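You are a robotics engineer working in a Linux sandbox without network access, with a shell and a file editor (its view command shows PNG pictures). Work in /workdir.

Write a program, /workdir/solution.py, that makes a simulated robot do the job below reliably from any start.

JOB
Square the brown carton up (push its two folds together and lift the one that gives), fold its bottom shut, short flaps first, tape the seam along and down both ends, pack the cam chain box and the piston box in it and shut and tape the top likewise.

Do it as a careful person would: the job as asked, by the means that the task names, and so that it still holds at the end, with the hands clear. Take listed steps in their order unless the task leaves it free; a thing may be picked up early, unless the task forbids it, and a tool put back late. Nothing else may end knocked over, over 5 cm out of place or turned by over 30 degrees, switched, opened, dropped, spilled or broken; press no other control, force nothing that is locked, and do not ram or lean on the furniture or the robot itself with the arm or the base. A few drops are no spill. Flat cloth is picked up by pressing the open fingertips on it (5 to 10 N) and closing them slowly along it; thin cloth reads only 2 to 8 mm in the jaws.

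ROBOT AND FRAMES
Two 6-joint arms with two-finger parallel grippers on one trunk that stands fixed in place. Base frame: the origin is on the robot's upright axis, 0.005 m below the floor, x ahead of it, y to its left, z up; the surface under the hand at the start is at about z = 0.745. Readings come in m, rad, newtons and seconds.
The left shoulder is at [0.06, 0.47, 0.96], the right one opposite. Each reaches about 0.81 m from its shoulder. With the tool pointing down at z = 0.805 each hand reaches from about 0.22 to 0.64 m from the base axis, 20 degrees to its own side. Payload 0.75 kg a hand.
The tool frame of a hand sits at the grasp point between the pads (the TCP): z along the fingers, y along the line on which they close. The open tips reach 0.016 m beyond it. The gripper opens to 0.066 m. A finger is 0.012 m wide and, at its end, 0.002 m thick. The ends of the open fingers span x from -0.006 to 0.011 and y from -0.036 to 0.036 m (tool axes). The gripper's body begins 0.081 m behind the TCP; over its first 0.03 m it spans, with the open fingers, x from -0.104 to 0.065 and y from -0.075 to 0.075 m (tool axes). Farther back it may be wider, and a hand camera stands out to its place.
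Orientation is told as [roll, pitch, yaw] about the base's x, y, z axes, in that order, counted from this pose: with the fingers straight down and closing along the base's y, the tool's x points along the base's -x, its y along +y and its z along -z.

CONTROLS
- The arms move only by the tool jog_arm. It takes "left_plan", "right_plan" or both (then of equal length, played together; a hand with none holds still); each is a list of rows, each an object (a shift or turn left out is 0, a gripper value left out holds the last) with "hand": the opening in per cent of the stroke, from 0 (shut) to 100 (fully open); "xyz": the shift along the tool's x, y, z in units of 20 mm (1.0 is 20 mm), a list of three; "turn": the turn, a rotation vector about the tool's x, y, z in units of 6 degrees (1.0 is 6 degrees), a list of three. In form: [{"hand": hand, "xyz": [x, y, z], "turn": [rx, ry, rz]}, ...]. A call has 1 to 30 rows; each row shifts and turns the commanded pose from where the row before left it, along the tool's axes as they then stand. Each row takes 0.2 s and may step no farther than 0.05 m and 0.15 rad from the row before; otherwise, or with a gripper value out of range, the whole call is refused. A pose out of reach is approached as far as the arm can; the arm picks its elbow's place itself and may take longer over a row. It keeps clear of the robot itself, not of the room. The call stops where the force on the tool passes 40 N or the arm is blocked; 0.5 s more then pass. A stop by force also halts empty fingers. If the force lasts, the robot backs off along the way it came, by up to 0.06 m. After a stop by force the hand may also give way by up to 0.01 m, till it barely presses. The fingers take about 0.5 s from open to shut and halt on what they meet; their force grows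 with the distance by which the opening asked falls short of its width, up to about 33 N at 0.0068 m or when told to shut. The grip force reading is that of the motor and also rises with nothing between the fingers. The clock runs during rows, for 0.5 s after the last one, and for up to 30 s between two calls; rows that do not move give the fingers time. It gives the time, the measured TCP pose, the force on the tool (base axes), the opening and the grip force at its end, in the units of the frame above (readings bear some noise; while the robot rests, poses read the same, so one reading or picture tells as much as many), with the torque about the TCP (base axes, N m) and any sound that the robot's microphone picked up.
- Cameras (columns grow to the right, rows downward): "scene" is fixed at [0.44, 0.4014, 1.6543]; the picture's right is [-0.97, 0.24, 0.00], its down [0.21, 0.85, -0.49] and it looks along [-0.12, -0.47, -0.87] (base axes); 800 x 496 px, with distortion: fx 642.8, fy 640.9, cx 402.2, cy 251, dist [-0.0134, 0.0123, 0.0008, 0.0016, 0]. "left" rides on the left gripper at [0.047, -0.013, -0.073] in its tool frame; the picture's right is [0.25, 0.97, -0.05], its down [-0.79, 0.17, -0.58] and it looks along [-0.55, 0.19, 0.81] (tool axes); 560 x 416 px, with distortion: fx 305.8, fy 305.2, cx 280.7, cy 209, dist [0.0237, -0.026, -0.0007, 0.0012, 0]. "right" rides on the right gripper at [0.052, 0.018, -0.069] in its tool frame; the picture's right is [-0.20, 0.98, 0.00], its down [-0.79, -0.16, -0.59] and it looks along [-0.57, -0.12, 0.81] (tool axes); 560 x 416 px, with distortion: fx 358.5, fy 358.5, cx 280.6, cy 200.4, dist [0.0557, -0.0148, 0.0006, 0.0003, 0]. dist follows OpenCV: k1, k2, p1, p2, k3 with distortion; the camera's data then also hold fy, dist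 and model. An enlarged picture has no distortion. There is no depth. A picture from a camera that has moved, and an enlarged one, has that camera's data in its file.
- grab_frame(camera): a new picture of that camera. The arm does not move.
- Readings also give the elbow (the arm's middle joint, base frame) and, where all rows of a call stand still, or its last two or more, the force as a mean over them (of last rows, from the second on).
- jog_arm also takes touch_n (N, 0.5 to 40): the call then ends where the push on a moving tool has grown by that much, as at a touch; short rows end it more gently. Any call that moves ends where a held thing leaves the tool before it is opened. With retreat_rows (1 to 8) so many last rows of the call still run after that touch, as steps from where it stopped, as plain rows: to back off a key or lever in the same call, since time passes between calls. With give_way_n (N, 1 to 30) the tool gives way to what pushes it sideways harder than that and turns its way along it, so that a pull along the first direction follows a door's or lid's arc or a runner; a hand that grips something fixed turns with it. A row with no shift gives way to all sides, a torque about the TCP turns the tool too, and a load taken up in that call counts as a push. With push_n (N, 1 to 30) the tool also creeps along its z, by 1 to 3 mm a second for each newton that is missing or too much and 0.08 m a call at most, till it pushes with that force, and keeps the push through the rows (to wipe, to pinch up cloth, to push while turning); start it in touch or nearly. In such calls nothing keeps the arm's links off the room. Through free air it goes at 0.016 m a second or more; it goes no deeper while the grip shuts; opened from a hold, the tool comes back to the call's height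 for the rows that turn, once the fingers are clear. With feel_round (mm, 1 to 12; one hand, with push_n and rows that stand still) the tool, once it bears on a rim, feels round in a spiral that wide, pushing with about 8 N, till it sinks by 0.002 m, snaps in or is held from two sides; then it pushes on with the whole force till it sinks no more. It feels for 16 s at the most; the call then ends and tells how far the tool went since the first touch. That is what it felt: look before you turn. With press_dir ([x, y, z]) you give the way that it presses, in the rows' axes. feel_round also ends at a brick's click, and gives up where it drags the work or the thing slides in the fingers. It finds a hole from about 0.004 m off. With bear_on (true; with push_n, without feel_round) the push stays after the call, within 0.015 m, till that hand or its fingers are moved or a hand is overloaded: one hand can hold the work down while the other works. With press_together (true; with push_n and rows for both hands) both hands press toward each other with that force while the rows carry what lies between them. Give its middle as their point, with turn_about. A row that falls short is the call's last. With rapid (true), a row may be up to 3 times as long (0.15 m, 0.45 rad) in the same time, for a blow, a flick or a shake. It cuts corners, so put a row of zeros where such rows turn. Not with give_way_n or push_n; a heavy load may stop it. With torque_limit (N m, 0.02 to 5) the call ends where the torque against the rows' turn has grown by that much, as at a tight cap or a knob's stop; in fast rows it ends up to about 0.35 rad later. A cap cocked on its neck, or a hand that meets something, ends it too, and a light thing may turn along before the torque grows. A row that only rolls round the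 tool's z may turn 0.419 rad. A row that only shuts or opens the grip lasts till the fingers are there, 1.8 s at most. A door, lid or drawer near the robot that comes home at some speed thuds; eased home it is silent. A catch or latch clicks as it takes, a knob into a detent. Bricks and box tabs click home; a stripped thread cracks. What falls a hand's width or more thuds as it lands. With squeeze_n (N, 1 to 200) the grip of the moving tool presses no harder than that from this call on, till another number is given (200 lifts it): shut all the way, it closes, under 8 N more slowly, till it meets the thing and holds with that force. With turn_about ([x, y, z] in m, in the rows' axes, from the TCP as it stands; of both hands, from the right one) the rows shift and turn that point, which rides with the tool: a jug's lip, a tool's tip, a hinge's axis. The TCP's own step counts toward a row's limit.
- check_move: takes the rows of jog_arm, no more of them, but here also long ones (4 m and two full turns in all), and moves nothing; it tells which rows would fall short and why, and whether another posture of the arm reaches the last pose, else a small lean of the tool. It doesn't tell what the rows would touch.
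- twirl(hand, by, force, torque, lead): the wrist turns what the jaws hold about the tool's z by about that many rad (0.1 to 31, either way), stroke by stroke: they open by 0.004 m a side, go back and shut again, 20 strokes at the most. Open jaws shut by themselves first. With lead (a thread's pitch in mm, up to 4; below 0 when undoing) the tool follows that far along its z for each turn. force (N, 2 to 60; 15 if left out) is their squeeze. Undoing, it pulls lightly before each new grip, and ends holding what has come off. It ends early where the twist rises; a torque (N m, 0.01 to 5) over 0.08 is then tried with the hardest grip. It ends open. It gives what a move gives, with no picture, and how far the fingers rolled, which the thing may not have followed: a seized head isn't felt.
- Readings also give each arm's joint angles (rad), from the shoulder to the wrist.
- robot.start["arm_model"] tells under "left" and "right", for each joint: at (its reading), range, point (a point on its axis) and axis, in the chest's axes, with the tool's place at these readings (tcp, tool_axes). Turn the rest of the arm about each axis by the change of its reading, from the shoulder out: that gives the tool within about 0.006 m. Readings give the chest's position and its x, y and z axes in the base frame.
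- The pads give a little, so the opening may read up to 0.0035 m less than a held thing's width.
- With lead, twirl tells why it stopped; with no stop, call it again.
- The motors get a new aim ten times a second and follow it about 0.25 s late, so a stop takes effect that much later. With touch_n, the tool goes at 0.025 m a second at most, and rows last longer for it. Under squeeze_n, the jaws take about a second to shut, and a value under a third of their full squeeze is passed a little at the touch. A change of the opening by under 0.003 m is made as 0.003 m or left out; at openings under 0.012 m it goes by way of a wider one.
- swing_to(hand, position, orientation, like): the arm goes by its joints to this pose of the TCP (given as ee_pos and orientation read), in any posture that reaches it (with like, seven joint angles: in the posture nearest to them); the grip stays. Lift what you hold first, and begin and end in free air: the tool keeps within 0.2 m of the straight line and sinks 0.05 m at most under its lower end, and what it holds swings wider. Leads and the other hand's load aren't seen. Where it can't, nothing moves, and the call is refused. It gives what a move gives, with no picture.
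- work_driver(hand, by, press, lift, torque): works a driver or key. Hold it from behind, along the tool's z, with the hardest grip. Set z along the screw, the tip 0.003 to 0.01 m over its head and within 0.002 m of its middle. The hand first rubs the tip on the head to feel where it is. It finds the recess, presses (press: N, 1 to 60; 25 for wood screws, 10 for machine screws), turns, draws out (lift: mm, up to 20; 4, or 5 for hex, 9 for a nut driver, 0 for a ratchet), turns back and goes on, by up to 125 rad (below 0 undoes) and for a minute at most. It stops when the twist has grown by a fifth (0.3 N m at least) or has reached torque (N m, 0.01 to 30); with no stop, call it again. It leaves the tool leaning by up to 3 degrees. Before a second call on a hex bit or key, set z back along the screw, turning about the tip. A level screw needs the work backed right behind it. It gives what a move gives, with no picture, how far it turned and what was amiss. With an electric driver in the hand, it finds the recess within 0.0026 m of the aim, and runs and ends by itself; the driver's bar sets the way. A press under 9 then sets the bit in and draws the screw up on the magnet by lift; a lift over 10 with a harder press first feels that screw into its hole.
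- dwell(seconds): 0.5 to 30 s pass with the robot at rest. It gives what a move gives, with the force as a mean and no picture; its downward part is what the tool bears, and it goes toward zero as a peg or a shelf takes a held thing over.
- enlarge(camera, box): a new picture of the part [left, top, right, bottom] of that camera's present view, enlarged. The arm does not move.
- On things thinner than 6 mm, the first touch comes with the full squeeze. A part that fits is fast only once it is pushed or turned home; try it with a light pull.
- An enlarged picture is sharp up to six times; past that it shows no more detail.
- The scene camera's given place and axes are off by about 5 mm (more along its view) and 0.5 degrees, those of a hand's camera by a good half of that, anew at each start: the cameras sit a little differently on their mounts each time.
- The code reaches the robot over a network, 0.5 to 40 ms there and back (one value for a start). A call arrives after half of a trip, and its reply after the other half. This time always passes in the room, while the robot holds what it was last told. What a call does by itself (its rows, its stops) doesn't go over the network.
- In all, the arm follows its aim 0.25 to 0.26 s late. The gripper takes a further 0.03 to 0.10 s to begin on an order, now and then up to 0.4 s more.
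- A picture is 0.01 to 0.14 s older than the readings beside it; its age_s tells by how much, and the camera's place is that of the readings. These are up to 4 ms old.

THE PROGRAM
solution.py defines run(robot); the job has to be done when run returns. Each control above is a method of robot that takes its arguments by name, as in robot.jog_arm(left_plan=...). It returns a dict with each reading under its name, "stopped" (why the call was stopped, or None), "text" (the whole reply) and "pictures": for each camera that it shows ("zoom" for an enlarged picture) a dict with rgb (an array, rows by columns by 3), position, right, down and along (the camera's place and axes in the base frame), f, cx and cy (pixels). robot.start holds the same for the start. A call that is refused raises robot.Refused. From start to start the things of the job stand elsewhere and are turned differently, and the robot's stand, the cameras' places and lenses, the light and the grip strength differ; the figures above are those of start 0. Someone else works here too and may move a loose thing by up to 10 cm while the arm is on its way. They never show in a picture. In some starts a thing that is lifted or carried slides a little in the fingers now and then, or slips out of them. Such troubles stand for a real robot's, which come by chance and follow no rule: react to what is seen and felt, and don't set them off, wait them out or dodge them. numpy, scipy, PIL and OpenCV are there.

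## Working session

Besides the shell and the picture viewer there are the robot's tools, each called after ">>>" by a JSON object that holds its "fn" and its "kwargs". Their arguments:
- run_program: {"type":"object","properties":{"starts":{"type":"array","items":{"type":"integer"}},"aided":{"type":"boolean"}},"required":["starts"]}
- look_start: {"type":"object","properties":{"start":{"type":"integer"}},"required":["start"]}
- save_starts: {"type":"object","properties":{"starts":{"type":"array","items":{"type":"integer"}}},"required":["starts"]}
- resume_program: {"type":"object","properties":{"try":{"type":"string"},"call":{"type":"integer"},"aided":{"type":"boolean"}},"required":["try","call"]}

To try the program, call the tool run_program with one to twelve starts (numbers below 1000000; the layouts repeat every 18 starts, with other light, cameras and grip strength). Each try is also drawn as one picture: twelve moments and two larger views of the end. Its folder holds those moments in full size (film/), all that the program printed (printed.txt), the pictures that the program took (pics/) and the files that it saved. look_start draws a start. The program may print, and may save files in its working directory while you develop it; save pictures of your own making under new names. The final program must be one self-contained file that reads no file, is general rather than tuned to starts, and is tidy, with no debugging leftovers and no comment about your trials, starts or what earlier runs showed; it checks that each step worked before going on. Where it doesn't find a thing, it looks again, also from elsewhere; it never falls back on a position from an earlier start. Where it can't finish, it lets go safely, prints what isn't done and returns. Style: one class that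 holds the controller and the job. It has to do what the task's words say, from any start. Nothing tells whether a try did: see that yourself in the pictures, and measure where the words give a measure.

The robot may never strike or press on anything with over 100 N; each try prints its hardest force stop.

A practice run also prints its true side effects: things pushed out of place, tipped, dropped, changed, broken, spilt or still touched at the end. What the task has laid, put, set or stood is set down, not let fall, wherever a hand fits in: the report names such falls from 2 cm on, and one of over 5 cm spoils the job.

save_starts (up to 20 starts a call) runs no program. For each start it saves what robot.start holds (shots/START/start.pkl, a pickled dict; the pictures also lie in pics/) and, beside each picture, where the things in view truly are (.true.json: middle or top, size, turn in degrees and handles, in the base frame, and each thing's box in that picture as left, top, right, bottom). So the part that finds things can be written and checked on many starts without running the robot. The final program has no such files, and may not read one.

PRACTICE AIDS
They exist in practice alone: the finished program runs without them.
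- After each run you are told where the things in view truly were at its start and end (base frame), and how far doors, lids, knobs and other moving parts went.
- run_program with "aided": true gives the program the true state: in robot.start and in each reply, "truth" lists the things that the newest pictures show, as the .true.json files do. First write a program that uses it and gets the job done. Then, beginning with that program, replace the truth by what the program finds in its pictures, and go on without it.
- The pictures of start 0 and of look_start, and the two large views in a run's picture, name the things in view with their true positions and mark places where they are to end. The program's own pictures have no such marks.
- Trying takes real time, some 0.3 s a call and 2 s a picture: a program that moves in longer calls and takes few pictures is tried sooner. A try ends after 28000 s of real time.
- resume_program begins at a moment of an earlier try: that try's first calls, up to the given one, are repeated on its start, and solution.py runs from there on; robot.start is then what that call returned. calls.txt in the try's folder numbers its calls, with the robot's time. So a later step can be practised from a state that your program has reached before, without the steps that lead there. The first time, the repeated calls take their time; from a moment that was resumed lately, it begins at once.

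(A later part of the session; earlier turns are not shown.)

```bash
cd /workdir; cat parts/10_motion.py
```

```text
class CartonPacker:
    """The controller of both arms, their cameras, and the job."""

    def __init__(self, robot):
        self.robot = robot
        self.reply = robot.start
        self.sounds = ""
        self.offset = {hand: np.zeros(6) for hand in HANDS}  # true joint angles less their readings
        self.base = dict(DRAWN_BASE)  # the true poses of the shoulders
        self.goal = {hand: self.joints(hand) for hand in HANDS}  # where the joints are meant to be
        self.trend = {hand: np.zeros(6) for hand in HANDS}  # which way each joint last went
        self.command = {hand: self.read_pose(hand) for hand in HANDS}
        self.load = {hand: (0, np.zeros(3)) for hand in HANDS}  # mass held and its place in the tool's axes
        self.held = {hand: np.zeros((0, 4)) for hand in HANDS}  # balls that cover what is held
        self.carried = {}  # for a hand that holds a thing: its name, where it was and the way that it was taken
        self.blocks = {"deck": DECK}  # what the arms keep clear of
        self.random = np.random.default_rng(0)
        self.table = self.taken = None  # its height, and points on it where nothing can be set down
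        self.packed, self.taped = set(), set()
        self.bench_x = None  # how far ahead of the robot the carton is worked on
        self.middle = self.u = self.v = self.posture = None  # the carton
        self.corner = 2  # the angle between its walls, in degrees
        self.folds = np.zeros((2, 4))  # how far its flaps are folded: first the end that faces up or the robot
        self.doubts = []  # other states (posture, corner, folds) that a step may have left it in
        self.gun_home = self.gun_in_hand = None
        self.miss = np.zeros(3)  # how far the roller lands from where it is aimed
        self.mount = {}  # each camera's pose on what carries it
        for camera, picture in robot.start["pictures"].items():
            position, rotation = self.read_pose(camera) if camera in HANDS else ORIGIN
            self.mount[camera] = (picture["position"] - position) @ rotation, rotation.T @ frame(vec(*picture["along"]), picture["right"])

    # ------------------------------------------------------------------------------ readings
    def listen(self, reply):
        self.sounds += " ".join(line for line in reply["text"].splitlines() if "heard" in line)
        return reply

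    def take_reply(self, reply):
        self.reply = self.listen(reply)

    def read_pose(self, hand):
        rotation = Rotation.from_euler("xyz", self.reply[hand + "_orientation"]).as_matrix() @ TOOL_DOWN
        return np.array(self.reply[hand + "_ee_pos"]), rotation

    def joints(self, hand):
        """The true joint angles; their rounded readings are refined by the finer reading of the pose."""
        q = np.delete(self.reply[hand + "_joint angles"], 2) * JOINT_SIGN[hand]
        read, model, slope = self.read_pose(hand), forward(DRAWN_BASE[hand], q), jacobian(DRAWN_BASE[hand], q)
        error = np.r_[read[0] - model[0], rotvec(read[1] @ model[1].T)]
        return q + np.linalg.solve(slope.T @ slope + 1e-3 * np.eye(6), slope.T @ error) + self.offset[hand]

    def pose(self, hand):
        return forward(self.base[hand], self.joints(hand))

    def aim(self, hand):
        return forward(self.base[hand], self.goal[hand])

    def tip(self, hand):
        position, rotation = self.pose(hand)
        return position + rotation @ FINGERTIP

    def lag(self, hand):
        """How far the hand is held off its aim."""
        return self.pose(hand)[0] - self.aim(hand)[0]

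    def force(self, hand):
        return norm(self.reply[hand + "_wrist_force"])

    def opening(self, hand):
        return self.reply[hand + "_opening"]

    # ------------------------------------------------------------------------------ motion
    def order(self, hand, q):
        """The joint angles to ask for so that the arm comes to rest at q in spite of friction and weight."""
        self.trend[hand] = np.clip(self.trend[hand] + (q - self.goal[hand]) / 0.001, -1, 1)
        self.goal[hand] = q
        mass, place = self.load[hand]
        weight = -9.81 * mass * Z
        own = weight_torque(self.base[hand], q)
        carried = jacobian(self.base[hand], q).T @ np.r_[weight, np.cross(forward(self.base[hand], q)[1] @ place, weight)]
        friction = JOINT_FRICTION + LOAD_FRICTION * abs(own + carried) / JOINT_STIFFNESS
        return q - self.offset[hand] + friction * self.trend[hand] - JOINT_SAG * own - carried / JOINT_STIFFNESS

    def swing(self, hand, q):
        """Goes to q by the joints. This also fixes the commanded pose that later rows count from."""
        before = self.goal[hand]
        asked = self.order(hand, q)
        position, rotation = forward(DRAWN_BASE[hand], asked)
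        try:
            reply = self.robot.swing_to(
                hand=hand, position=position.tolist(), like=np.insert(asked * JOINT_SIGN[hand], 2, 0).tolist(),
                orientation=Rotation.from_matrix(rotation @ TOOL_DOWN).as_euler("xyz").tolist())
        except self.robot.Refused:
            self.goal[hand] = before
            return False
        self.command[hand] = position, rotation
        self.take_reply(reply)
        return not reply["stopped"]

    def anchor(self, hands=HANDS):
        """Makes the place where the hands are their aim."""
        for hand in hands:
            self.goal[hand], self.trend[hand] = self.joints(hand), np.zeros(6)
            self.command[hand] = self.read_pose(hand)
            self.swing(hand, self.goal[hand])

    def play(self, paths, grip=None):
        """Runs the hands together along equally long lists of joint angles."""
        rows = {hand: [] for hand in paths}
        for stage in zip(*paths.values()):
            targets = {hand: forward(DRAWN_BASE[hand], self.order(hand, q)) for hand, q in zip(paths, stage)}
            count = max(steps_between(self.command[hand], targets[hand], 0.048, 0.145) for hand in paths)
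            for hand in paths:
                for position, rotation in between(self.command[hand], targets[hand], count):
                    last, axes = self.command[hand]
                    rows[hand].append({"xyz": (axes.T @ (position - last) / 0.02).tolist(),
                                       "turn": (rotvec(axes.T @ rotation) / (6 * DEG)).tolist()})
                    self.command[hand] = position, rotation
        if grip is not None:
            for plan in rows.values():
                plan[0]["hand"] = grip
        short = set()
        for first in range(0, max(map(len, rows.values())), 30):
            self.take_reply(self.robot.jog_arm(**{hand + "_plan": rows[hand][first:first + 30] for hand in paths}))
            reason = self.reply["stopped"]
            if reason:
                self.anchor()
                raise RuntimeError(f"a move was stopped ({reason})")
            short |= {hand for hand in paths if f"{hand} hand out of reach" in self.reply["text"]}
        for hand in sorted(short):  # later rows would count from where these fell short
            self.swing(hand, self.goal[hand])

    def postures(self, hand, pose):
        """The sets of joint angles within the joints' ranges that give this pose."""
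        low, high = JOINT_LOW + self.offset[hand] + 0.02, JOINT_HIGH + self.offset[hand] - 0.02
        return [q for q in inverse(self.base[hand], pose) if (q > low).all() and (q < high).all()]

    def follow(self, hand, q, poses):
        """The joint angles that lead from q through closely spaced poses, or None if there are none."""
        path = []
        for pose in poses:
            near = [option for option in self.postures(hand, pose) if abs(option - q).max() < 0.8]
            if not near:
                return None
            q = near[0]
            path.append(q)
        return path

    def entries(self, hand, way):
        """The postures at the first of these poses from which the hand can go on through all of them."""
        poses = [pose for a, b in zip(way, way[1:]) for pose in between(a, b, steps_between(a, b, 0.02, 0.1))]
        return [q for q in self.postures(hand, way[0]) if self.follow(hand, q, poses) is not None]

    def best_way(self, hand, ways):
        """The first of these ways that the hand can go without stretching its arm, else the one that stretches it least.

        The joints' friction makes a stretched arm trip its force stop. Gives None if the hand can go none.
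        """
        def stretch(way):
            return max(EASY_REACH, *(norm(position - WRIST_TO_TCP * rotation[:, 2] - SHOULDER[hand]) for position, rotation in way))

        return next((way for way in sorted(ways, key=stretch) if self.entries(hand, way)), None)

    def move(self, ways, step=0.02, turn=0.1, grip=None):
        """Moves one hand or both along straight lines through equally long lists of poses."""
        poses = {hand: [self.aim(hand)] for hand in ways}
        for stage in zip(*ways.values()):
            count = max(steps_between(poses[hand][-1], pose, step, turn) for hand, pose in zip(ways, stage))
            for hand, pose in zip(ways, stage):
                poses[hand] += between(poses[hand][-1], pose, count)
        paths = {hand: self.follow(hand, self.goal[hand], poses[hand][1:]) for hand in ways}
        if any(path is None for path in paths.values()):
            raise RuntimeError("a move leads out of reach")
        self.play(paths, grip)

    def move_to(self, hand, *poses, **how):
        self.move({hand: poses}, **how)

    def move_by(self, hand, shift, **how):
        self.move_to(hand, shifted(self.aim(hand), shift), **how)

    def press_down(self, hands, lag, most=0.034):
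        """Lowers the hands till each presses firmly or is held so far above its aim by what it rests on."""
        firm = {hand: min(self.reply[hand + "_wrist_force"][2] + 7, 18) for hand in hands}
        for _ in range(int(most / 0.002)):
            free = [hand for hand in hands if self.lag(hand)[2] < lag and self.reply[hand + "_wrist_force"][2] < firm[hand]]
            if not free:
                return
            self.move({hand: [shifted(self.aim(hand), -0.002 * Z)] for hand in free})
        raise RuntimeError("there is nothing under the fingers")

    def ease_down(self, hand, pose):
        """Lowers the hand bit by bit, and stops if it lands on anything too soon."""
        for step in between(self.aim(hand), pose, steps_between(self.aim(hand), pose, 0.012, 0.1)):
            self.move_to(hand, step)
            if self.lag(hand)[2] > 0.008:
                raise RuntimeError(f"the {hand} hand has landed on something")

    def grip(self, hand, percent, squeeze=200):
        self.take_reply(self.robot.jog_arm(**{hand + "_plan": [{"hand": percent}] + [{}] * 5}, squeeze_n=squeeze))

    def dwell(self, seconds):
        self.take_reply(self.robot.dwell(seconds=seconds))

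    # ------------------------------------------------------------------------------ paths through free air
    def arm_balls(self, hand, q):
        """Balls that cover what is held, the gripper and, in the last seven, the forearm."""
        (position, rotation), points, _ = chain(self.base[hand], q)
        tool = np.vstack([self.held[hand], gripper_balls(self.opening(hand))])
        forearm = points[2] + np.outer(np.linspace(0, 0.85, 7), points[3] - points[2])
        return np.vstack([np.c_[position + tool[:, :3] @ rotation.T, tool[:, 3]], np.c_[forearm, np.full(7, 0.04)]])

    def clearances(self, hand, q, other_arm):
        """The arm's distance from each block, from the other arm and from its own column and forearm."""
        balls = self.arm_balls(hand, q)
        tool = balls[:-7]
        gaps = [block_distance(balls, block).min() for block in self.blocks.values()]
        for mine, theirs in ((balls, other_arm), (tool[:-2], balls[-7:-1])):
            gaps.append((norm(mine[:, None, :3] - theirs[:, :3]) - mine[:, None, 3] - theirs[:, 3]).min())
        gaps.append((norm(level(tool[:, :3] - SHOULDER[hand])) - tool[:, 3]).min() - 0.07)
        return np.array(gaps)

    def plan(self, hand, end, margin=0.025):
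        """Joint angles between which straight moves lead to the end without touching anything, or None."""
        start, other_arm = self.goal[hand], self.arm_balls(OTHER[hand], self.goal[OTHER[hand]])
        ends = [(q, self.clearances(hand, q, other_arm)) for q in (start, end)]

        def free(q):  # near an end that is itself close to something, less than the margin will do
            needed = np.min([gaps - 0.004 + 0.03 * abs(q - near).max() for near, gaps in ends], axis=0)
            return (self.clearances(hand, q, other_arm) >= np.minimum(needed, margin)).all()

        def linked(a, b):
            shares = self.random.permutation(np.linspace(0, 1, int(abs(b - a).max() / 0.05) + 2))
            return all(free(a + (b - a) * share) for share in shares)

        def raised(q, spread):
            q = q - vec(0, 0.3, 0.1, 0, 0, 0) * self.random.uniform(0, 2) + self.random.normal(0, spread, 6)
            return np.clip(q, JOINT_LOW + vec(0.2, 0.2, 0.5, 0.2, 0.2, 0.2), JOINT_HIGH - 0.2)

        if linked(start, end):
            return [end]
        for spread in np.linspace(0.05, 0.8, 400):
            a, b = raised(start, spread), raised(end, spread)
            if free(a) and free(b) and linked(start, a) and linked(b, end) and linked(a, b):
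                return [a, end] if linked(a, end) else [b, end] if linked(start, b) else [a, b, end]
        return None

    def travel(self, hand, way, grip=None, wrist=0):
        """Goes through free air to the first pose of a way; wrist, if given, is the sign of the wrist's bend."""
        options = [q for q in self.entries(hand, way) if q[4] * wrist >= 0]
        options.sort(key=lambda q: abs(q - self.goal[hand]).sum() + 0.3 * abs(q[3:]).sum())
        corners = next(filter(None, (self.plan(hand, q) for q in options)), None)
        if corners is None:
            raise RuntimeError(f"the {hand} hand has no way to {way[0][0].round(2)}")
        path = [self.goal[hand]]
        for corner in corners:
            for q in np.linspace(path[-1], corner, int(abs(corner - path[-1]).max()) + 2)[1:]:
                if q[4] * path[-1][4] < 0 or min(abs(q[4]), abs(path[-1][4])) < 0.2:  # rows can't cross a straight wrist
                    self.play({hand: path[1:]})
                    self.swing(hand, q)
                    path = [self.goal[hand]]
                change = abs(q - path[-1])
                path += list(np.linspace(path[-1], q, int(np.ceil(max(change[:3].sum() / 0.09, change[3:].sum() / 0.13))) + 1)[1:])
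        self.play({hand: path[1:]})
        if norm(self.lag(hand)) > 0.006 or abs(self.joints(hand) - self.goal[hand]).max() > 0.04:
            self.swing(hand, self.goal[hand])
        if abs(self.joints(hand) - self.goal[hand]).max() > 0.06:
            self.anchor([hand])
            raise RuntimeError(f"the {hand} hand did not get where it should")
        if grip is not None:
            self.grip(hand, grip)
```

```bash
cd /workdir; cat parts/20_vision.py; cat dev.py; cat launcher.py; cat sm.sh
```

```text
    # ------------------------------------------------------------------------------ finding things
    def among_others(self, name, shape):
        """A thing's shape together with the blocks that may hide it."""
        return shape[0], shape[1] + [self.blocks[other] for other in ("deck", "carton", "leaflet", *BOXES) if other in self.blocks and other != name]

    def match(self, name, views, model, seeds, spread, reach, step, count=2):
        """Gives the values near the seeds with which the shape model(values) fits the views best, and how well."""

        def shape(values):
            return self.among_others(name, model(values))

        found = [refine(views, shape, values, spread) for values in sweep(views, shape, seeds, reach, step, count)]
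        fits = [agreement(views, shape(values)) for values in found]
        return (found[np.argmax(fits)], max(fits)) if found else (None, 0)

    def carton_pose(self, middle, yaw, corner):
        if self.posture == "lying":
            return vec(*middle[:2], self.table + CARD + SHORT_WALL / 2 * np.sin(corner * DEG)), rot(Z * yaw) @ rot(X * 90 * DEG)
        return vec(*middle[:2], self.table + MIDDLE_HEIGHT[self.posture]), rot(Z * yaw)

    def carton_model(self, values):
        """The carton's shape from x, y, its heading, the angle between its walls and those of its upper flaps."""
        return placed(carton_shape(values[3], (values[4:], self.folds[1])), self.carton_pose(values, *values[2:4]))

    def carton_state(self):
        return self.posture, self.corner, self.folds.copy()

    def carton_values(self):
        return vec(*self.middle[:2], heading(self.u), self.corner, *self.folds[0])

    def place_carton(self, middle, u, posture=None):
        """Notes where the carton is and how much room it takes."""
        self.u, self.v, self.posture = u, np.cross(Z, u), posture or self.posture
        self.middle, axes = self.carton_pose(middle, heading(u), self.corner)[0], rot(Z * heading(u))
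        points = self.carton_model(self.carton_values())[0].reshape(-1, 3) @ axes
        self.blocks["carton"] = axes @ (points.max(0) + points.min(0)) / 2, axes, np.ptp(points, axis=0) / 2

    def spot_carton(self, views, wide=False):
        """Looks for the carton round where it should be, or all over the table. Gives its values and how well they fit."""
        flat, shut = self.corner < 5, self.folds[:, 0] > 85
        seeds = [self.carton_values() + vec(0, 0, turn * DEG, shear, 0, 0, 0, 0) for turn in (range(-49, 50, 7) if wide else (-7, 0, 7))
                 for shear in ((0,) if flat or shut.any() else (-12, 0, 12))]
        spread = vec(0.006, 0.006, 0.04, 3 * (not flat), *vec(4, 6, 4, 6) * (not flat and not shut[0]))
        return self.match("carton", views, self.carton_model, seeds, spread, *((0.225, 0.015, 4) if wide else (0.11, 0.01, 3)))

    def note_carton(self, views, wide=False):
        """Notes where the views show the carton, and in which of its possible states. Gives how well that fits."""
        expected, others, results = self.carton_state(), self.doubts, []
        if self.folds[0, ::2].max() > 30 and self.posture not in self.taped:  # long flaps spring back
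            others = [(*expected[:2], np.array([(fold, self.folds[0, 1], fold, self.folds[0, 3]), self.folds[1]])) for fold in (15, 50, 70, 90)]
        for self.posture, self.corner, self.folds in (expected, *others):
            results.append((*self.spot_carton(views, wide), self.posture, self.folds[1]))
        values, fit, posture, far_folds = max(results, key=lambda result: result[1])
        self.posture, self.corner, self.folds = expected
        if fit > FOUND:
            self.corner, self.folds, self.doubts = values[3], np.array([values[4:], far_folds]), []
            self.place_carton(values, rot(Z * values[2]) @ X, posture)
        return fit

    def candidates(self, name, views, colour, height, wide):
        """Where a thing of this colour may be: round where it should be, or anywhere."""
        spots = colour_spots(views, colour, self.table + height)
        return spots[:14] if wide else spots[norm(level(spots - self.blocks[name][0])) < 0.16][:5]

    def note_gun(self, views, wide=False):
        def pose(values):  # of the gun, from the place of its roll and its heading
            rotation = rot(Z * values[2])
            return vec(*values[:2], self.table + GUN_HALF[2]) - rotation @ ROLL, rotation

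        seeds = [vec(x, y, yaw * DEG) for x, y, _ in self.candidates("gun", views, "red", 0.05, wide) for yaw in range(0, 360, 10)]
        if "gun" in self.blocks:
            roll, rotation = composed(self.blocks["gun"], (ROLL, np.eye(3)))
            seeds.append(vec(*roll[:2], heading(rotation[:, 0])))
        values, fit = self.match("gun", views, lambda values: placed(gun_shape(), pose(values)), seeds, (0.005, 0.005, 0.06), 0.024, 0.008, 8)
        if fit > FOUND:
            self.blocks["gun"] = *pose(values), GUN_HALF
        return fit

    def note_box(self, name, views, wide=False):
        size, colour = BOXES[name]

        def block(values):  # from x, y, the heading, which of its sizes is the height, and its scale
            upright = round(values[3])
            half = vec(*np.delete(size, upright), size[upright]) * values[4] / 2
            return vec(*values[:2], self.table + half[2]), rot(Z * values[2]), half

        def model(values):
            middle, rotation, half = block(values)
            return placed((CUBE * half, [(*ORIGIN, half)]), (middle, rotation))

        spots = [spot for spot in self.candidates(name, views, colour, size[2], wide) if distance([spot], self.blocks["gun"]) > 0.005]
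        groups = [[vec(x, y, yaw * DEG, upright, 1) for yaw in range(0, 180, 12)] for x, y, _ in spots for upright in range(3)]
        if name in self.blocks:
            middle, rotation, half = self.blocks[name]
            groups.append([vec(*middle[:2], heading(rotation[:, 0]), (half > half[2]).sum(), 1)])
        found = [self.match(name, views, model, seeds, (0.003, 0.003, 0.08, 0, 0.015), 0.05, 0.005, 3) for seeds in groups]
        # So plain a shape fits clutter fairly well, and the higher it stands the less likely it is.
        values, fit = max(((values, fit - 0.1 - 2 * (size[round(values[3])] - size[2])) for values, fit in found),
                          key=lambda result: result[1], default=(None, 0))
        if fit > FOUND:
            self.blocks[name] = block(values)
        return fit

    def note_leaflet(self, views, points):
        """Finds the face of the leaflet that stands behind the carton, starting from the points seen on it."""
        high = points[(points[:, 2] > self.table + 0.1) & (abs(points[:, 1]) < 0.6)]

        def pose(values):
            rotation = rot(Z * values[2]) @ rot(Y * LEAFLET_LEAN * DEG)
            return vec(*values[:2], self.table + 0.005 + LEAFLET_HALF[2] * rotation[2, 2]), rotation

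        seeds = [vec(*np.median(high, 0)[:2], yaw * DEG) for yaw in range(-48, 49, 6)]
        values, fit = self.match("leaflet", views, lambda values: placed(box_shape(LEAFLET_HALF), pose(values)), seeds,
                                 (0.008, 0.008, 0.04), 0.09, 0.015)
        if fit > FOUND:
            self.blocks["leaflet"] = *composed(pose(values), (0.019 * X, np.eye(3))), LEAFLET_HALF + 0.019 * X
            del self.blocks["background"]

    def level_table(self, views):
        """Measures the table's height and slope from the flat carton, and tilts the base frame till it is level."""
        pose, shape = self.carton_pose(self.middle, heading(self.u), self.corner), carton_shape(self.corner, self.folds)
        change = np.zeros(6)
        for spread in (0.01, 0.003):
            change = refine(views, lambda change: placed(shape, nudged(pose, change)), change, np.repeat((spread, 2 * spread), 3))
        middle, rotation = nudged(pose, change)
        tilt = rot(np.cross(rotation[:, 1], Z))
        levelling = middle - tilt @ middle, tilt
        self.base = {hand: composed(levelling, self.base[hand]) for hand in HANDS}
        self.mount["scene"] = composed(levelling, self.mount["scene"])
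        for view in views:
            view.eye, view.axes = composed(levelling, (view.eye, view.axes))
        self.table += middle[2] - pose[0][2]
        self.place_carton(middle, unit(level(rotation[:, 0])))

    def align_scene(self, view):
        """Corrects the scene camera's pose so that it shows the things where the hands' cameras do."""
        shape = joined(*map(self.shape_of, ("carton", "gun", *BOXES)), (CUBE[:0], [DECK]))
        if "leaflet" in self.blocks:
            shape = joined(shape, placed(box_shape(LEAFLET_HALF, -0.019 * X), self.blocks["leaflet"]))
        shape, middle = placed(shape, (-self.middle, np.eye(3))), (self.middle, np.eye(3))
        change = refine([view], lambda change: placed(shape, nudged(middle, change)), np.zeros(6), np.repeat((0.005, 0.008), 3))
        seen, turn = nudged(middle, change)
        self.mount["scene"] = composed((self.middle - turn.T @ seen, turn.T), self.mount["scene"])

    def note(self, name, views, wide=False):
        """Notes where the views show a thing, and tells whether they do."""
        if name == "carton":
            return self.note_carton(views, wide) > FOUND
        return (self.note_gun(views, wide) if name == "gun" else self.note_box(name, views, wide)) > FOUND

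    def views_of(self, name):
        """Views of the place where a thing should be."""
        middle, axes, half = self.blocks[name]
        if name == "carton":
            eyes = [(hand, middle - 0.25 * SIDE[hand] * self.u - 0.07 * self.v + 0.32 * Z) for hand in HANDS]
        else:
            hand = "right" if name == "gun" else "left"
            above = middle + 0.08 * unit(level(SHOULDER[hand] - middle)) + (0.22 + 0.7 * half[0]) * Z
            eyes = [(hand, above + 0.1 * np.sign(axes[:, 1] @ (SHOULDER[hand] - middle)) * axes[:, 1]), (hand, above)]
        return [view for hand, eye in eyes for view in self.look(hand, eye, middle)] + [self.snap("scene")]

    def find(self, name, hands=HANDS):
        """Looks for a thing where it should be; failing that, round that place and then all over the table."""
        for again in (False, True, True):
            views = self.views_of(name)
            if len(views) > 1 and self.note(name, views):
                return views
            for hand in hands * again:
                self.rest(hand)
            for hand in hands * again:
                views += self.overview(hand)
                self.rest(hand)
            self.note(name, views, wide=True)
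        raise RuntimeError(f"the {name} is not to be seen")

    def shape_of(self, name):
        if name == "carton":
            return self.carton_model(self.carton_values())
        return placed(gun_shape() if name == "gun" else box_shape(self.blocks[name][2]), self.blocks[name])

    def has_moved(self, name, views):
        shape = self.among_others(name, self.shape_of(name))

        def model(shift):
            return placed(shape, (vec(*shift, 0), np.eye(3)))

        here = agreement(views, model(refine(views, model, np.zeros(2), (0.001, 0.001))))
        shift, fit = self.match(name, views, model, [np.zeros(2)], (0.003, 0.003), 0.11, 0.005)
        return here < 0.6 * FOUND and exposure(views, shape) > 200 or norm(shift) > 0.008 and fit > max(here + 0.1, FOUND)

    def confirm(self, name, hands):
        """Makes sure, with the hands about to touch it, that a thing is still where it was."""
        if self.has_moved(name, [self.snap(camera) for camera in (*hands, "scene")]):
            raise RuntimeError(f"the {name} is no longer where it was")

    def note_grip(self, views):
        """Notes how the views show the gun to lie in the jaws, and gives how well that fits."""
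        tool, grip = self.pose("right"), composed(self.gun_in_hand, (GUN_GRIP, np.eye(3)))

        def in_hand(change):
            return composed(nudged(grip, change), (-GUN_GRIP, np.eye(3)))

        def shape(change):
            return self.among_others("gun", placed(gun_shape(), composed(tool, in_hand(change))))

        best, best_fit, enough = None, 0, 0.8
        if exposure(views[1:], shape(np.zeros(6))) < 650:  # the hand's own camera can hardly tell a small swerve
            best = refine(views, shape, np.zeros(6), (0.002, 0.001, 0.002, 0.03, 0.012, 0.04))
            best_fit, enough = agreement(views, shape(best)), 0.65
        spread = vec(0.004, 0.002, 0.003, 0.06, 0.06, 0.06)
        for swerve, pry in sorted(itertools.product((0, -10, 10, -20, 20), (0, -10, 10)), key=norm):
            if best_fit > enough:
                break
            change = refine(views, shape, vec(0, 0, 0, 0, swerve * DEG, pry * DEG), spread)
            change = refine(views, shape, change, spread / 2)
            fit = agreement(views, shape(change))
            if fit > best_fit + 0.02:
                best, best_fit = change, fit
        if best_fit > FOUND:
            self.gun_in_hand = in_hand(best)
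        return best_fit

    def find_grip(self):
        """Looks at the gun in the hand, where it may turn and slide."""
        if self.opening("right") < 0.01:
            raise RuntimeError("the gun has slipped out of the hand")
        own = self.snap("right")  # sees the handle from close by, and right between the fingers
        own.near, own.clear = 0.15, cv2.erode(own.filled // 255, np.ones((7, 7)), borderValue=0)
        self.note_grip([own, self.snap("left"), self.close_up(composed(self.pose("right"), self.gun_in_hand)[0], 0.19)])

    def tape_shows(self, views):
        """For places along the seam and down both ends: how much more orange or shiny than the card beside them they are."""
        places = [(along, 0) for along in np.linspace(-0.11, 0.11, 12)] + [(end, down) for end in (-HALF_LENGTH, HALF_LENGTH) for down in (0.012, 0.031)]
        contrasts = []
        for along, down in places:
            out = np.sign(along) * self.u if down else Z
            points = self.middle + along * self.u + (HALF_HEIGHT - down) * Z + np.outer((-0.006, 0.006, -0.045, 0.045), self.v)
            seen = []
            for view in views:
                pixels = project(view, points)[0]
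                if unit(view.eye - points[0]) @ out > 0.25 and lookup(view.clear, pixels).all():
                    colours = np.log(lookup(cv2.blur(view.rgb, (3, 3)), pixels) + 12.0)
                    red, _, blue = (colours[:2] - colours[2:].mean(0)).T
                    seen.append((red + abs(blue)).min())
            contrasts.append(max(seen, default=np.nan))
        return vec(*contrasts)

    def map_table(self, views):
        """Notes the points to the left of the carton at which the views show anything but bare table."""
        grid = np.stack(np.meshgrid(np.arange(0.15, 0.75, 0.01), np.arange(0, 0.75, 0.01), [self.table], indexing="ij"), -1)[:, :, 0]
        loose = [(middle, axes, half + 0.015) for middle, axes, half in (self.blocks[name] for name in ("carton", *BOXES))]
        bare = seen = 0
        for view in views:
            pixels = project(view, grid)[0]
            covered, clear = hidden(view.eye, grid.reshape(-1, 3), loose).reshape(grid.shape[:2]), lookup(view.clear, pixels) > 0
            colour = np.log(lookup(cv2.blur(view.rgb, (5, 5)), pixels) + 12.0) @ np.array([[1, 0, 0], [-1, 1, 0.4], [0, -1, 0]])
            sample = colour[clear & ~covered & (norm(level(grid) - vec(0.45, 0.15, 0)) < 0.15)]
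            if len(sample) > 100:
                bare, seen = bare + (clear & (covered | (norm(colour - np.median(sample, 0)) < 0.17))), seen + clear
        self.taken = grid[cv2.medianBlur(np.uint8(bare <= 0.4 * seen), 3) > 0]

    def survey(self):
        """Looks over the table in many postures, keeping well above all on it. Calibrates and finds the things."""
        self.blocks = {"deck": DECK, "table": (vec(0.6, 0, 0.75), np.eye(3), vec(0.5, 1.2, 0.1)),
                       "background": (vec(0.82, -0.2, 0.85), np.eye(3), vec(0.29, 0.45, 0.18))}
        above, aslant, scenes = [], [], [self.snap("scene")]
        self.anchor()
        self.rest("right")
        for hand in HANDS:
            above += self.overview(hand)
            for *eye, roll, wrist in SURVEY[hand]:
                aslant += self.look(hand, vec(*eye), vec(0.66, -0.15, 0.84), (roll - 15, roll, roll + 15), wrist)
            scenes.append(self.snap("scene"))
            self.rest(hand)
        scenes.append(self.snap("scene"))
        bench = np.array(list(itertools.product(np.linspace(0.35, 0.8, 10), np.linspace(-0.5, 0.3, 17), [0.8])))
        above.append(max(scenes, key=lambda view: lookup(view.clear, project(view, bench)[0]).sum()))
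        self.take_stock(above, aslant)
        self.anchor()

    def take_stock(self, above, aslant):
        points = self.calibrate(above + aslant)
        self.table = 0.74
        self.place_carton(vec(0.42, -0.22, 0), -Y, "lying")
        rough = self.spot_carton(above, wide=True)[0]
        self.place_carton(rough, rot(Z * rough[2]) @ X)
        self.level_table(above + aslant)
        for name in ("carton", "gun", *BOXES):
            if not self.note(name, above, wide=name != "carton"):
                raise RuntimeError(f"the {name} is not to be seen")
        self.note_leaflet(aslant, points)
        self.map_table(above)
        self.align_scene(above[-1])
        self.blocks["table"] = vec(0.6, 0, self.table - 0.05), np.eye(3), vec(0.5, 1.2, 0.05)
        self.blocks["left clutter"] = vec(0.7, 0.8, self.table), np.eye(3), vec(0.4, 0.4, 0.1)
        self.blocks["right clutter"] = vec(0.7, -1.05, self.table), np.eye(3), vec(0.4, 0.4, 0.08)
        self.gun_home = self.blocks["gun"]
        for share in np.linspace(1, 0, 12):  # the carton is kept as far from the deck as the leaflet allows
            self.bench_x = np.interp(share, (0, 1), BENCH_X)
            outermost = (1 - share) * OUTERMOST[0] + share * OUTERMOST[1]
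            points = np.vstack(np.linspace(0.5 * outermost, outermost, 8)) + vec(self.bench_x, 0, self.table)
            if distance(points, self.blocks.get("leaflet") or self.blocks["background"]) > 0.02:
                break
"""Dev subclass: truth, logs, resume."""
import sys,os,glob,pickle,traceback,copy,time,re
from final import *
import final
np.set_printoptions(precision=4,suppress=True,linewidth=200)
A=vec; D=DEG
fm=lambda v,n=0:'('+' '.join(f'{x:.{n}f}' for x in v).replace('-0 ','0 ')+')'
def loadall(f):
    f=open(f,'rb'); o=[]
    while True:
        try: o.append(pickle.load(f))
        except EOFError: return o
def true_carton(TT):
    L,Rr=TT['brown carton left wall'],TT['brown carton right wall']; l,r=A(*L['centre']),A(*Rr['centre'])
    return (l+r)/2,unit(r-l),-unit(A(*L['axis'])),min(L['time'],Rr['time'])
def tblock(t): return A(*t['centre']),rot(Z*t['yaw']*D),A(*t['size'])/2
def stack(): return [f.name for f in traceback.extract_stack()]
LOCAL=('robot','reply','DRY','n','stop','verbose','giveup','fails','skip')
class Spy:
    def __init__(s,robot,c): s._r,s._c=robot,c; s.start,s.Refused=robot.start,robot.Refused
    def __getattr__(s,n):
        def f(**k): r=getattr(s._r,n)(**k); s._c.jot(r); return r
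        return f
class Stop(Exception): pass
class Dev(CartonPacker):
    stage=0; sub=(); skip=(); gauge=np.zeros(3); prev={}; inmove=False; snd=''; verbose=(); stop=None; giveup=3; fails=0; line=''
    def __init__(s,robot,**opt):
        sys.stdout=open('log.txt','w',buffering=1); s.DRY='dry' in os.getcwd(); s.start=int(os.getcwd().split('start')[-1]); s.TT={}; s.n=0; s.low={}
        if s.DRY: robot.c=s
        if robot.start['time_s']==0: s.pics0=robot.start['pictures']; super().__init__(Spy(robot,s)); s.jot(robot.start)
        elif s.DRY: super().__init__(robot); s.__dict__.update(robot.state); s.skip=s.sub
        else:
            for d in sorted(glob.glob(f'/workdir/runs/*start{s.start}/marks.pkl'))[::-1]:
                m=[t for t in loadall(d) if abs(robot.start['time_s']-t['reply']['time_s'])<3 and max(abs(A(*robot.start[h+'_ee_pos'])-t['reply'][h+'_ee_pos']).max() for h in HANDS)<.006]
                if m: break
            else: raise KeyError('no state')
            sp=Spy(robot,s); sp.start=dict(robot.start,pictures=pickle.load(open(d.replace('marks','start'),'rb'))); super().__init__(sp); s.__dict__.update(m[-1]); s.skip=s.sub; print('from',d.split('/')[-2])
        s.__dict__.pop('pics0',0); pickle.dump(s.robot.start['pictures'],open('start.pkl','wb')); s.__dict__.update(opt)
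    def jot(s,r):
        for t in r.get('truth',[]): s.TT[t['name']]=dict(t,time=r.get('time_s',s.reply['time_s']))
    def listen(s,r): s.snd+=''.join(l for l in r['text'].splitlines() if 'heard' in l); return super().listen(r)
    def take_reply(s,r):
        super().take_reply(r)
        if s.DRY: s.sounds+='rip snap'
        for h,why,m,a in re.findall(r'(left|right) hand out of reach.*?\(row \d+: (.*?); short by ([\d.]+) m and ([\d.]+)',r['text']):
            f=[f for f in traceback.extract_stack() if 'final' in f.filename and f.name[:4] not in('move','play','take','trav','<lam')][-1]; s.line+=f' SHORT:{h[0]}:{f.name}{f.lineno}:{why.split()[-1]}:{float(m)*1e3:.0f}:{float(a):.2f}'
    def T(s,name): return next((t for n,t in s.TT.items() if n.endswith(name)),None)
    def dump(s): return dict({k:copy.deepcopy(v) for k,v in s.__dict__.items() if k not in LOCAL},reply={a:b for a,b in s.reply.items() if a not in('pictures','truth')})
    def heard(s): o=s.snd.replace('heard:','').replace(' ','').replace('rip','r').replace(',',''); s.snd=''; return o
    def mark(s,tag):
        s.dwell(.5); low=' '.join(f'{k}:{v*1e3:.0f}' for k,v in s.low.items() if v<.006); s.low={}
        pickle.dump(s.dump(),open('marks.pkl','ab'))
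        print('MARK',tag,f"@{s.reply['time_s']}@",s.change(),s.line,s.heard(),low and 'LOW '+low); s.line=''
        if tag==s.stop: raise Stop
    def state(s):
        if s.DRY or 'brown carton right wall' not in s.TT or 'brown carton left wall' not in s.TT: return ''
        g=lambda n:(lambda t:f"{t['now']:.0f}" if t else '-')(s.TT.get('brown carton '+n))
        return f"w{g('left wall')} "+' '.join(k[0]+'['+' '.join(g(f'{n} {k} flap') for n in ('left','right','front','back'))+']' for k in ('bottom','top'))
    def change(s):
        a=re.findall(r'w\S+|.\[.*?\]',s.state().replace('-0 ','0 ').replace('-0]','0]')); o=[x for x in a if x not in getattr(s,'was',[])]; s.was=a; return ' '.join(o)
    def show(s,tag='',hands=HANDS):
        if not s.DRY: print(' ',tag,' '.join(h[0]+fm(s.lag(h)@np.c_[s.u,s.v,Z]*1e3)+fm(s.reply[h+'_wrist_force'])+'N' for h in hands),s.change(),s.heard())
    def play(s,paths,grip=None):
        for st in zip(*paths.values()) if s.DRY else ():
            q=dict(s.goal,**dict(zip(paths,st)))
            for h in paths:
                dq=q[h]-s.prev.get(h,q[h]); s.prev[h]=q[h]; (tcp,R),pts,ax=chain(s.base[h],q[h]); G=weight_torque(s.base[h],q[h])+jacobian(s.base[h],q[h]).T@A(0,0,-9.81*s.load[h][0],0,0,0)
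                tau=np.clip(dq/.001,-1,1)*(A(.4,1.3,1.25,.1,.3,.1)+.19*abs(G))*(1-.22*np.sign(dq*G)); k=f'{h[0]}.F'+'tm'[s.inmove]
                if dq[2]<0 or q[h][2]>1.3: s.low[k]=min(s.low.get(k,9),(40-norm(np.linalg.solve(np.hstack([np.cross(ax,pts[3]-pts),ax])[:3,:3],tau[:3])))/1e3)
                for k,g in zip([*s.blocks,'arm','fore','column'],s.clearances(h,q[h],s.arm_balls(OTHER[h],q[OTHER[h]]))):
                    if k not in ('carton','table','left clutter') and not(k in('gun',*BOXES) and {'take_gun','put_gun_back','pick_box','park_box'}&set(stack())): k=h[0]+'.'+k.split()[0]; s.low[k]=min(s.low.get(k,9),g)
        super().play(paths,grip)
    def move(s,ways,**kw):
        s.inmove=True
        try: super().move(ways,**kw)
        finally: s.inmove=False
        if set(s.verbose)&set(stack()):
            f=[f for f in traceback.extract_stack() if not f.name.startswith('move')][-1]; s.show(f'{f.lineno}'+(s.gun_state() if s.load['right'][0] and not s.DRY else ''),tuple(ways))
    def travel(s,h,way,**kw):
        if s.DRY and not s.entries(h,way):
            for p in way[::1+len(way)//8]: sys.stderr.write(f"{fm(p[0]*1e3)} {norm(p[0]-.2*p[1][:,2]-SHOULDER[h]):.3f} {' '.join(fm(q[3:]/D) for q in inverse(s.base[h],p))}\n")
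        super().travel(h,way,**kw)
    def pic(s,v,name):
        if not s.DRY: cv2.imwrite(f'v{s.n:02d}_{name}.png',v.rgb[...,::-1]); s.n+=1
    def view_from(s,cam,picture):
        v=super().view_from(cam,picture)
        if not s.DRY and picture is not s.robot.start['pictures']['scene']:
            pickle.dump((dict(vars(v),**{k:cv2.imencode('.png',getattr(v,k),(16,1))[1] for k in ('rgb','filled','clear')}),s.dump(),stack()[-12:]),open('views.pkl','ab'))
        return v
    def true_pose(s,name):
        if name!='carton': t=s.T(name); return t and (A(*t['centre']),t['yaw']*D)
        if 'brown carton right wall' in s.TT and 'brown carton left wall' in s.TT: m,u,_,_=true_carton(s.TT); return m,heading(u)
    def err(s,name):
        t=s.true_pose(name); m,a=(s.middle,heading(s.u)) if name=='carton' else (s.blocks[name][0],heading(s.blocks[name][1][:,0]))
        return fm([*(m-t[0]-s.gauge)*1e3,wrap(2*(a-t[1]))/2/D]) if t else ''
    def match(s,name,*a,**k):
        r=super().match(name,*a,**k); s.line+=f' {name[:3]}{r[1]*100:.0f}'; return r
    def note(s,name,*a,**k):
        ok=super().note(name,*a,**k)
        if ok: s.line+=s.err(name)+(fm([s.corner,*s.folds[0]]) if name=='carton' and s.corner>5 else '')
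        return ok
    def take_stock(s,*a):
        t=time.process_time(); super().take_stock(*a); s.line+=f' x{s.bench_x*1e3:.0f} z{s.table*1e3:.0f} {time.process_time()-t:.0f}s'
        if s.true_pose('carton'): s.gauge=s.middle-s.true_pose('carton')[0]
    def note_grip(s,V):
        f=super().note_grip(V); H=s.gun_in_hand; s.line+=f' {f*100:.0f}'+s.gun_state()+s.heard()
        if s.T('gun'):
            T=s.true_grasp(); e=H[0]+H[1]@ROLLER-T[0]-T[1]@ROLLER
            if abs(e).max()>.007: s.line+='E'+fm(e*1e3)
        return f
    def tape_shows(s,V): r=super().tape_shows(V); s.line+=' tape'+fm(r*100); return r
    def attempt(s,action,*a,**kw):
        def f():
            try: action(*a,**kw)
            except (RuntimeError,s.robot.Refused) as e:
                if 'withdraw' in stack() and 'reach' in str(e): raise
                if s.DRY: raise Exception(e) from e
                print('FAIL',[f'{f.name}:{f.lineno}' for f in traceback.extract_tb(e.__traceback__) if 'final' in f.filename and f.name[:4] not in('move','<lam')],s.line,end=' '); s.line=''; s.middle is None or s.show(); s.fails+=1
                s.pic(s.snap('scene'),'fail')
                if s.fails>=s.giveup: print(e); s.pic(s.snap('left'),'l'); s.pic(s.snap('right'),'r'); raise Stop
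                raise
        return super().attempt(f)
    def stages(s):
        def wrapped(i,action,tag):
            def f(): s.stage=i; s.sub=s.skip; action(); s.sub=s.skip=(); s.mark(tag)
            return f
        return [[(w,d,wrapped(i,a,NAMES[i] if a==S[-1][2] else w.split()[0])) for w,d,a in S] for i,S in enumerate(super().stages())][s.stage:]
    def run(s):
        try: super().run(); s.mark('end')
        except Stop: pass
    def true_grasp(s):
        G=s.T('gun'); p,R=s.pose('right'); g=(A(*G['centre'])+s.gauge-p)@R; d=(A(*G['centre'])-G['handles'][0])@R; z=unit(np.cross(d,-Y)); x=rot(z*-np.arctan2(.0175,.094))@unit(d)
        return g,np.column_stack([x,np.cross(z,x),z])
    def gun_state(s):
        G=s.T('gun')
        if not G: return ''
        p,R=s.pose('right'); c,Rg=composed((p,R),s.true_grasp()); m,u,t,_=true_carton(s.TT); u=unit(level(u)); r=c+Rg@ROLLER-m-s.gauge; dd=(A(*G['centre'])-G['handles'][0])@R
        d,w=np.arctan2(-dd[1],np.hypot(dd[0],dd[2]))/D-10.5,np.arctan2(dd[2],dd[0])/D
        return fm(A(r@u,r@np.cross(Z,u),r[2]-HALF_HEIGHT)*1e3)+(f'd{d:.0f}s{w:.0f}' if max(abs(d),abs(w))>5 else '')
NAMES='survey square up1 short1 tape1 side up2 packC packP short2 tape2'.split()
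def substep(n):
    def f(s,*a):
        if n in s.skip: s.skip=tuple(x for x in s.skip if x!=n); return
        getattr(CartonPacker,n)(s,*a)
        if 'clear_hands' not in stack(): s.sub+=(n,); s.mark(n)
    setattr(Dev,n,f)
for n in ('open_folds','fold_long_flaps','take_gun','tape_seam','put_gun_back'): substep(n)
class Dry(Dev):
    """kinematics only"""
    def press_down(s,*a,**k): pass
    def find_grip(s): pass
    def confirm(s,*a): pass
    def note(s,*a,**k): return True
    def is_packed(s,n): s.views_of('carton'); s.flip=not getattr(s,'flip',0); return not s.flip
    def tape_shows(s,V): return np.ones(1)
    def look(s,h,*a):
        r=super().look(h,*a)
        if not r: s.low['nolook.'+h[0]]=0
        return r
    def view_from(s,*a): return None
    def close_up(s,*a): return None
    def opening(s,h): return {'pick_box':.051,'take_gun':.022}.get(sys._getframe(1).f_code.co_name) or (h in s.carried and (.022 if h=='right' else .051)) or super().opening(h)
def start(robot,cls=Dev,**opt): return (Dry if 'dry' in os.getcwd() else cls)(robot,**opt)
import sys; sys.path.insert(0,'/workdir')
from dev import *
def run(robot): start(robot,giveup=6).run()
#!/bin/bash
# summary of a dev run: troubles and weakest tape readings
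for d in /workdir/runs/$1_start*; do echo "== ${d##*start} $(grep -o "tape([^)]*)" $d/log.txt | awk '{print $13,$14,$15,$16}' | tr '\n' ' ')"; grep -v "^MARK\|packed and taped" $d/log.txt | cut -c1-${2:-230}; done
```

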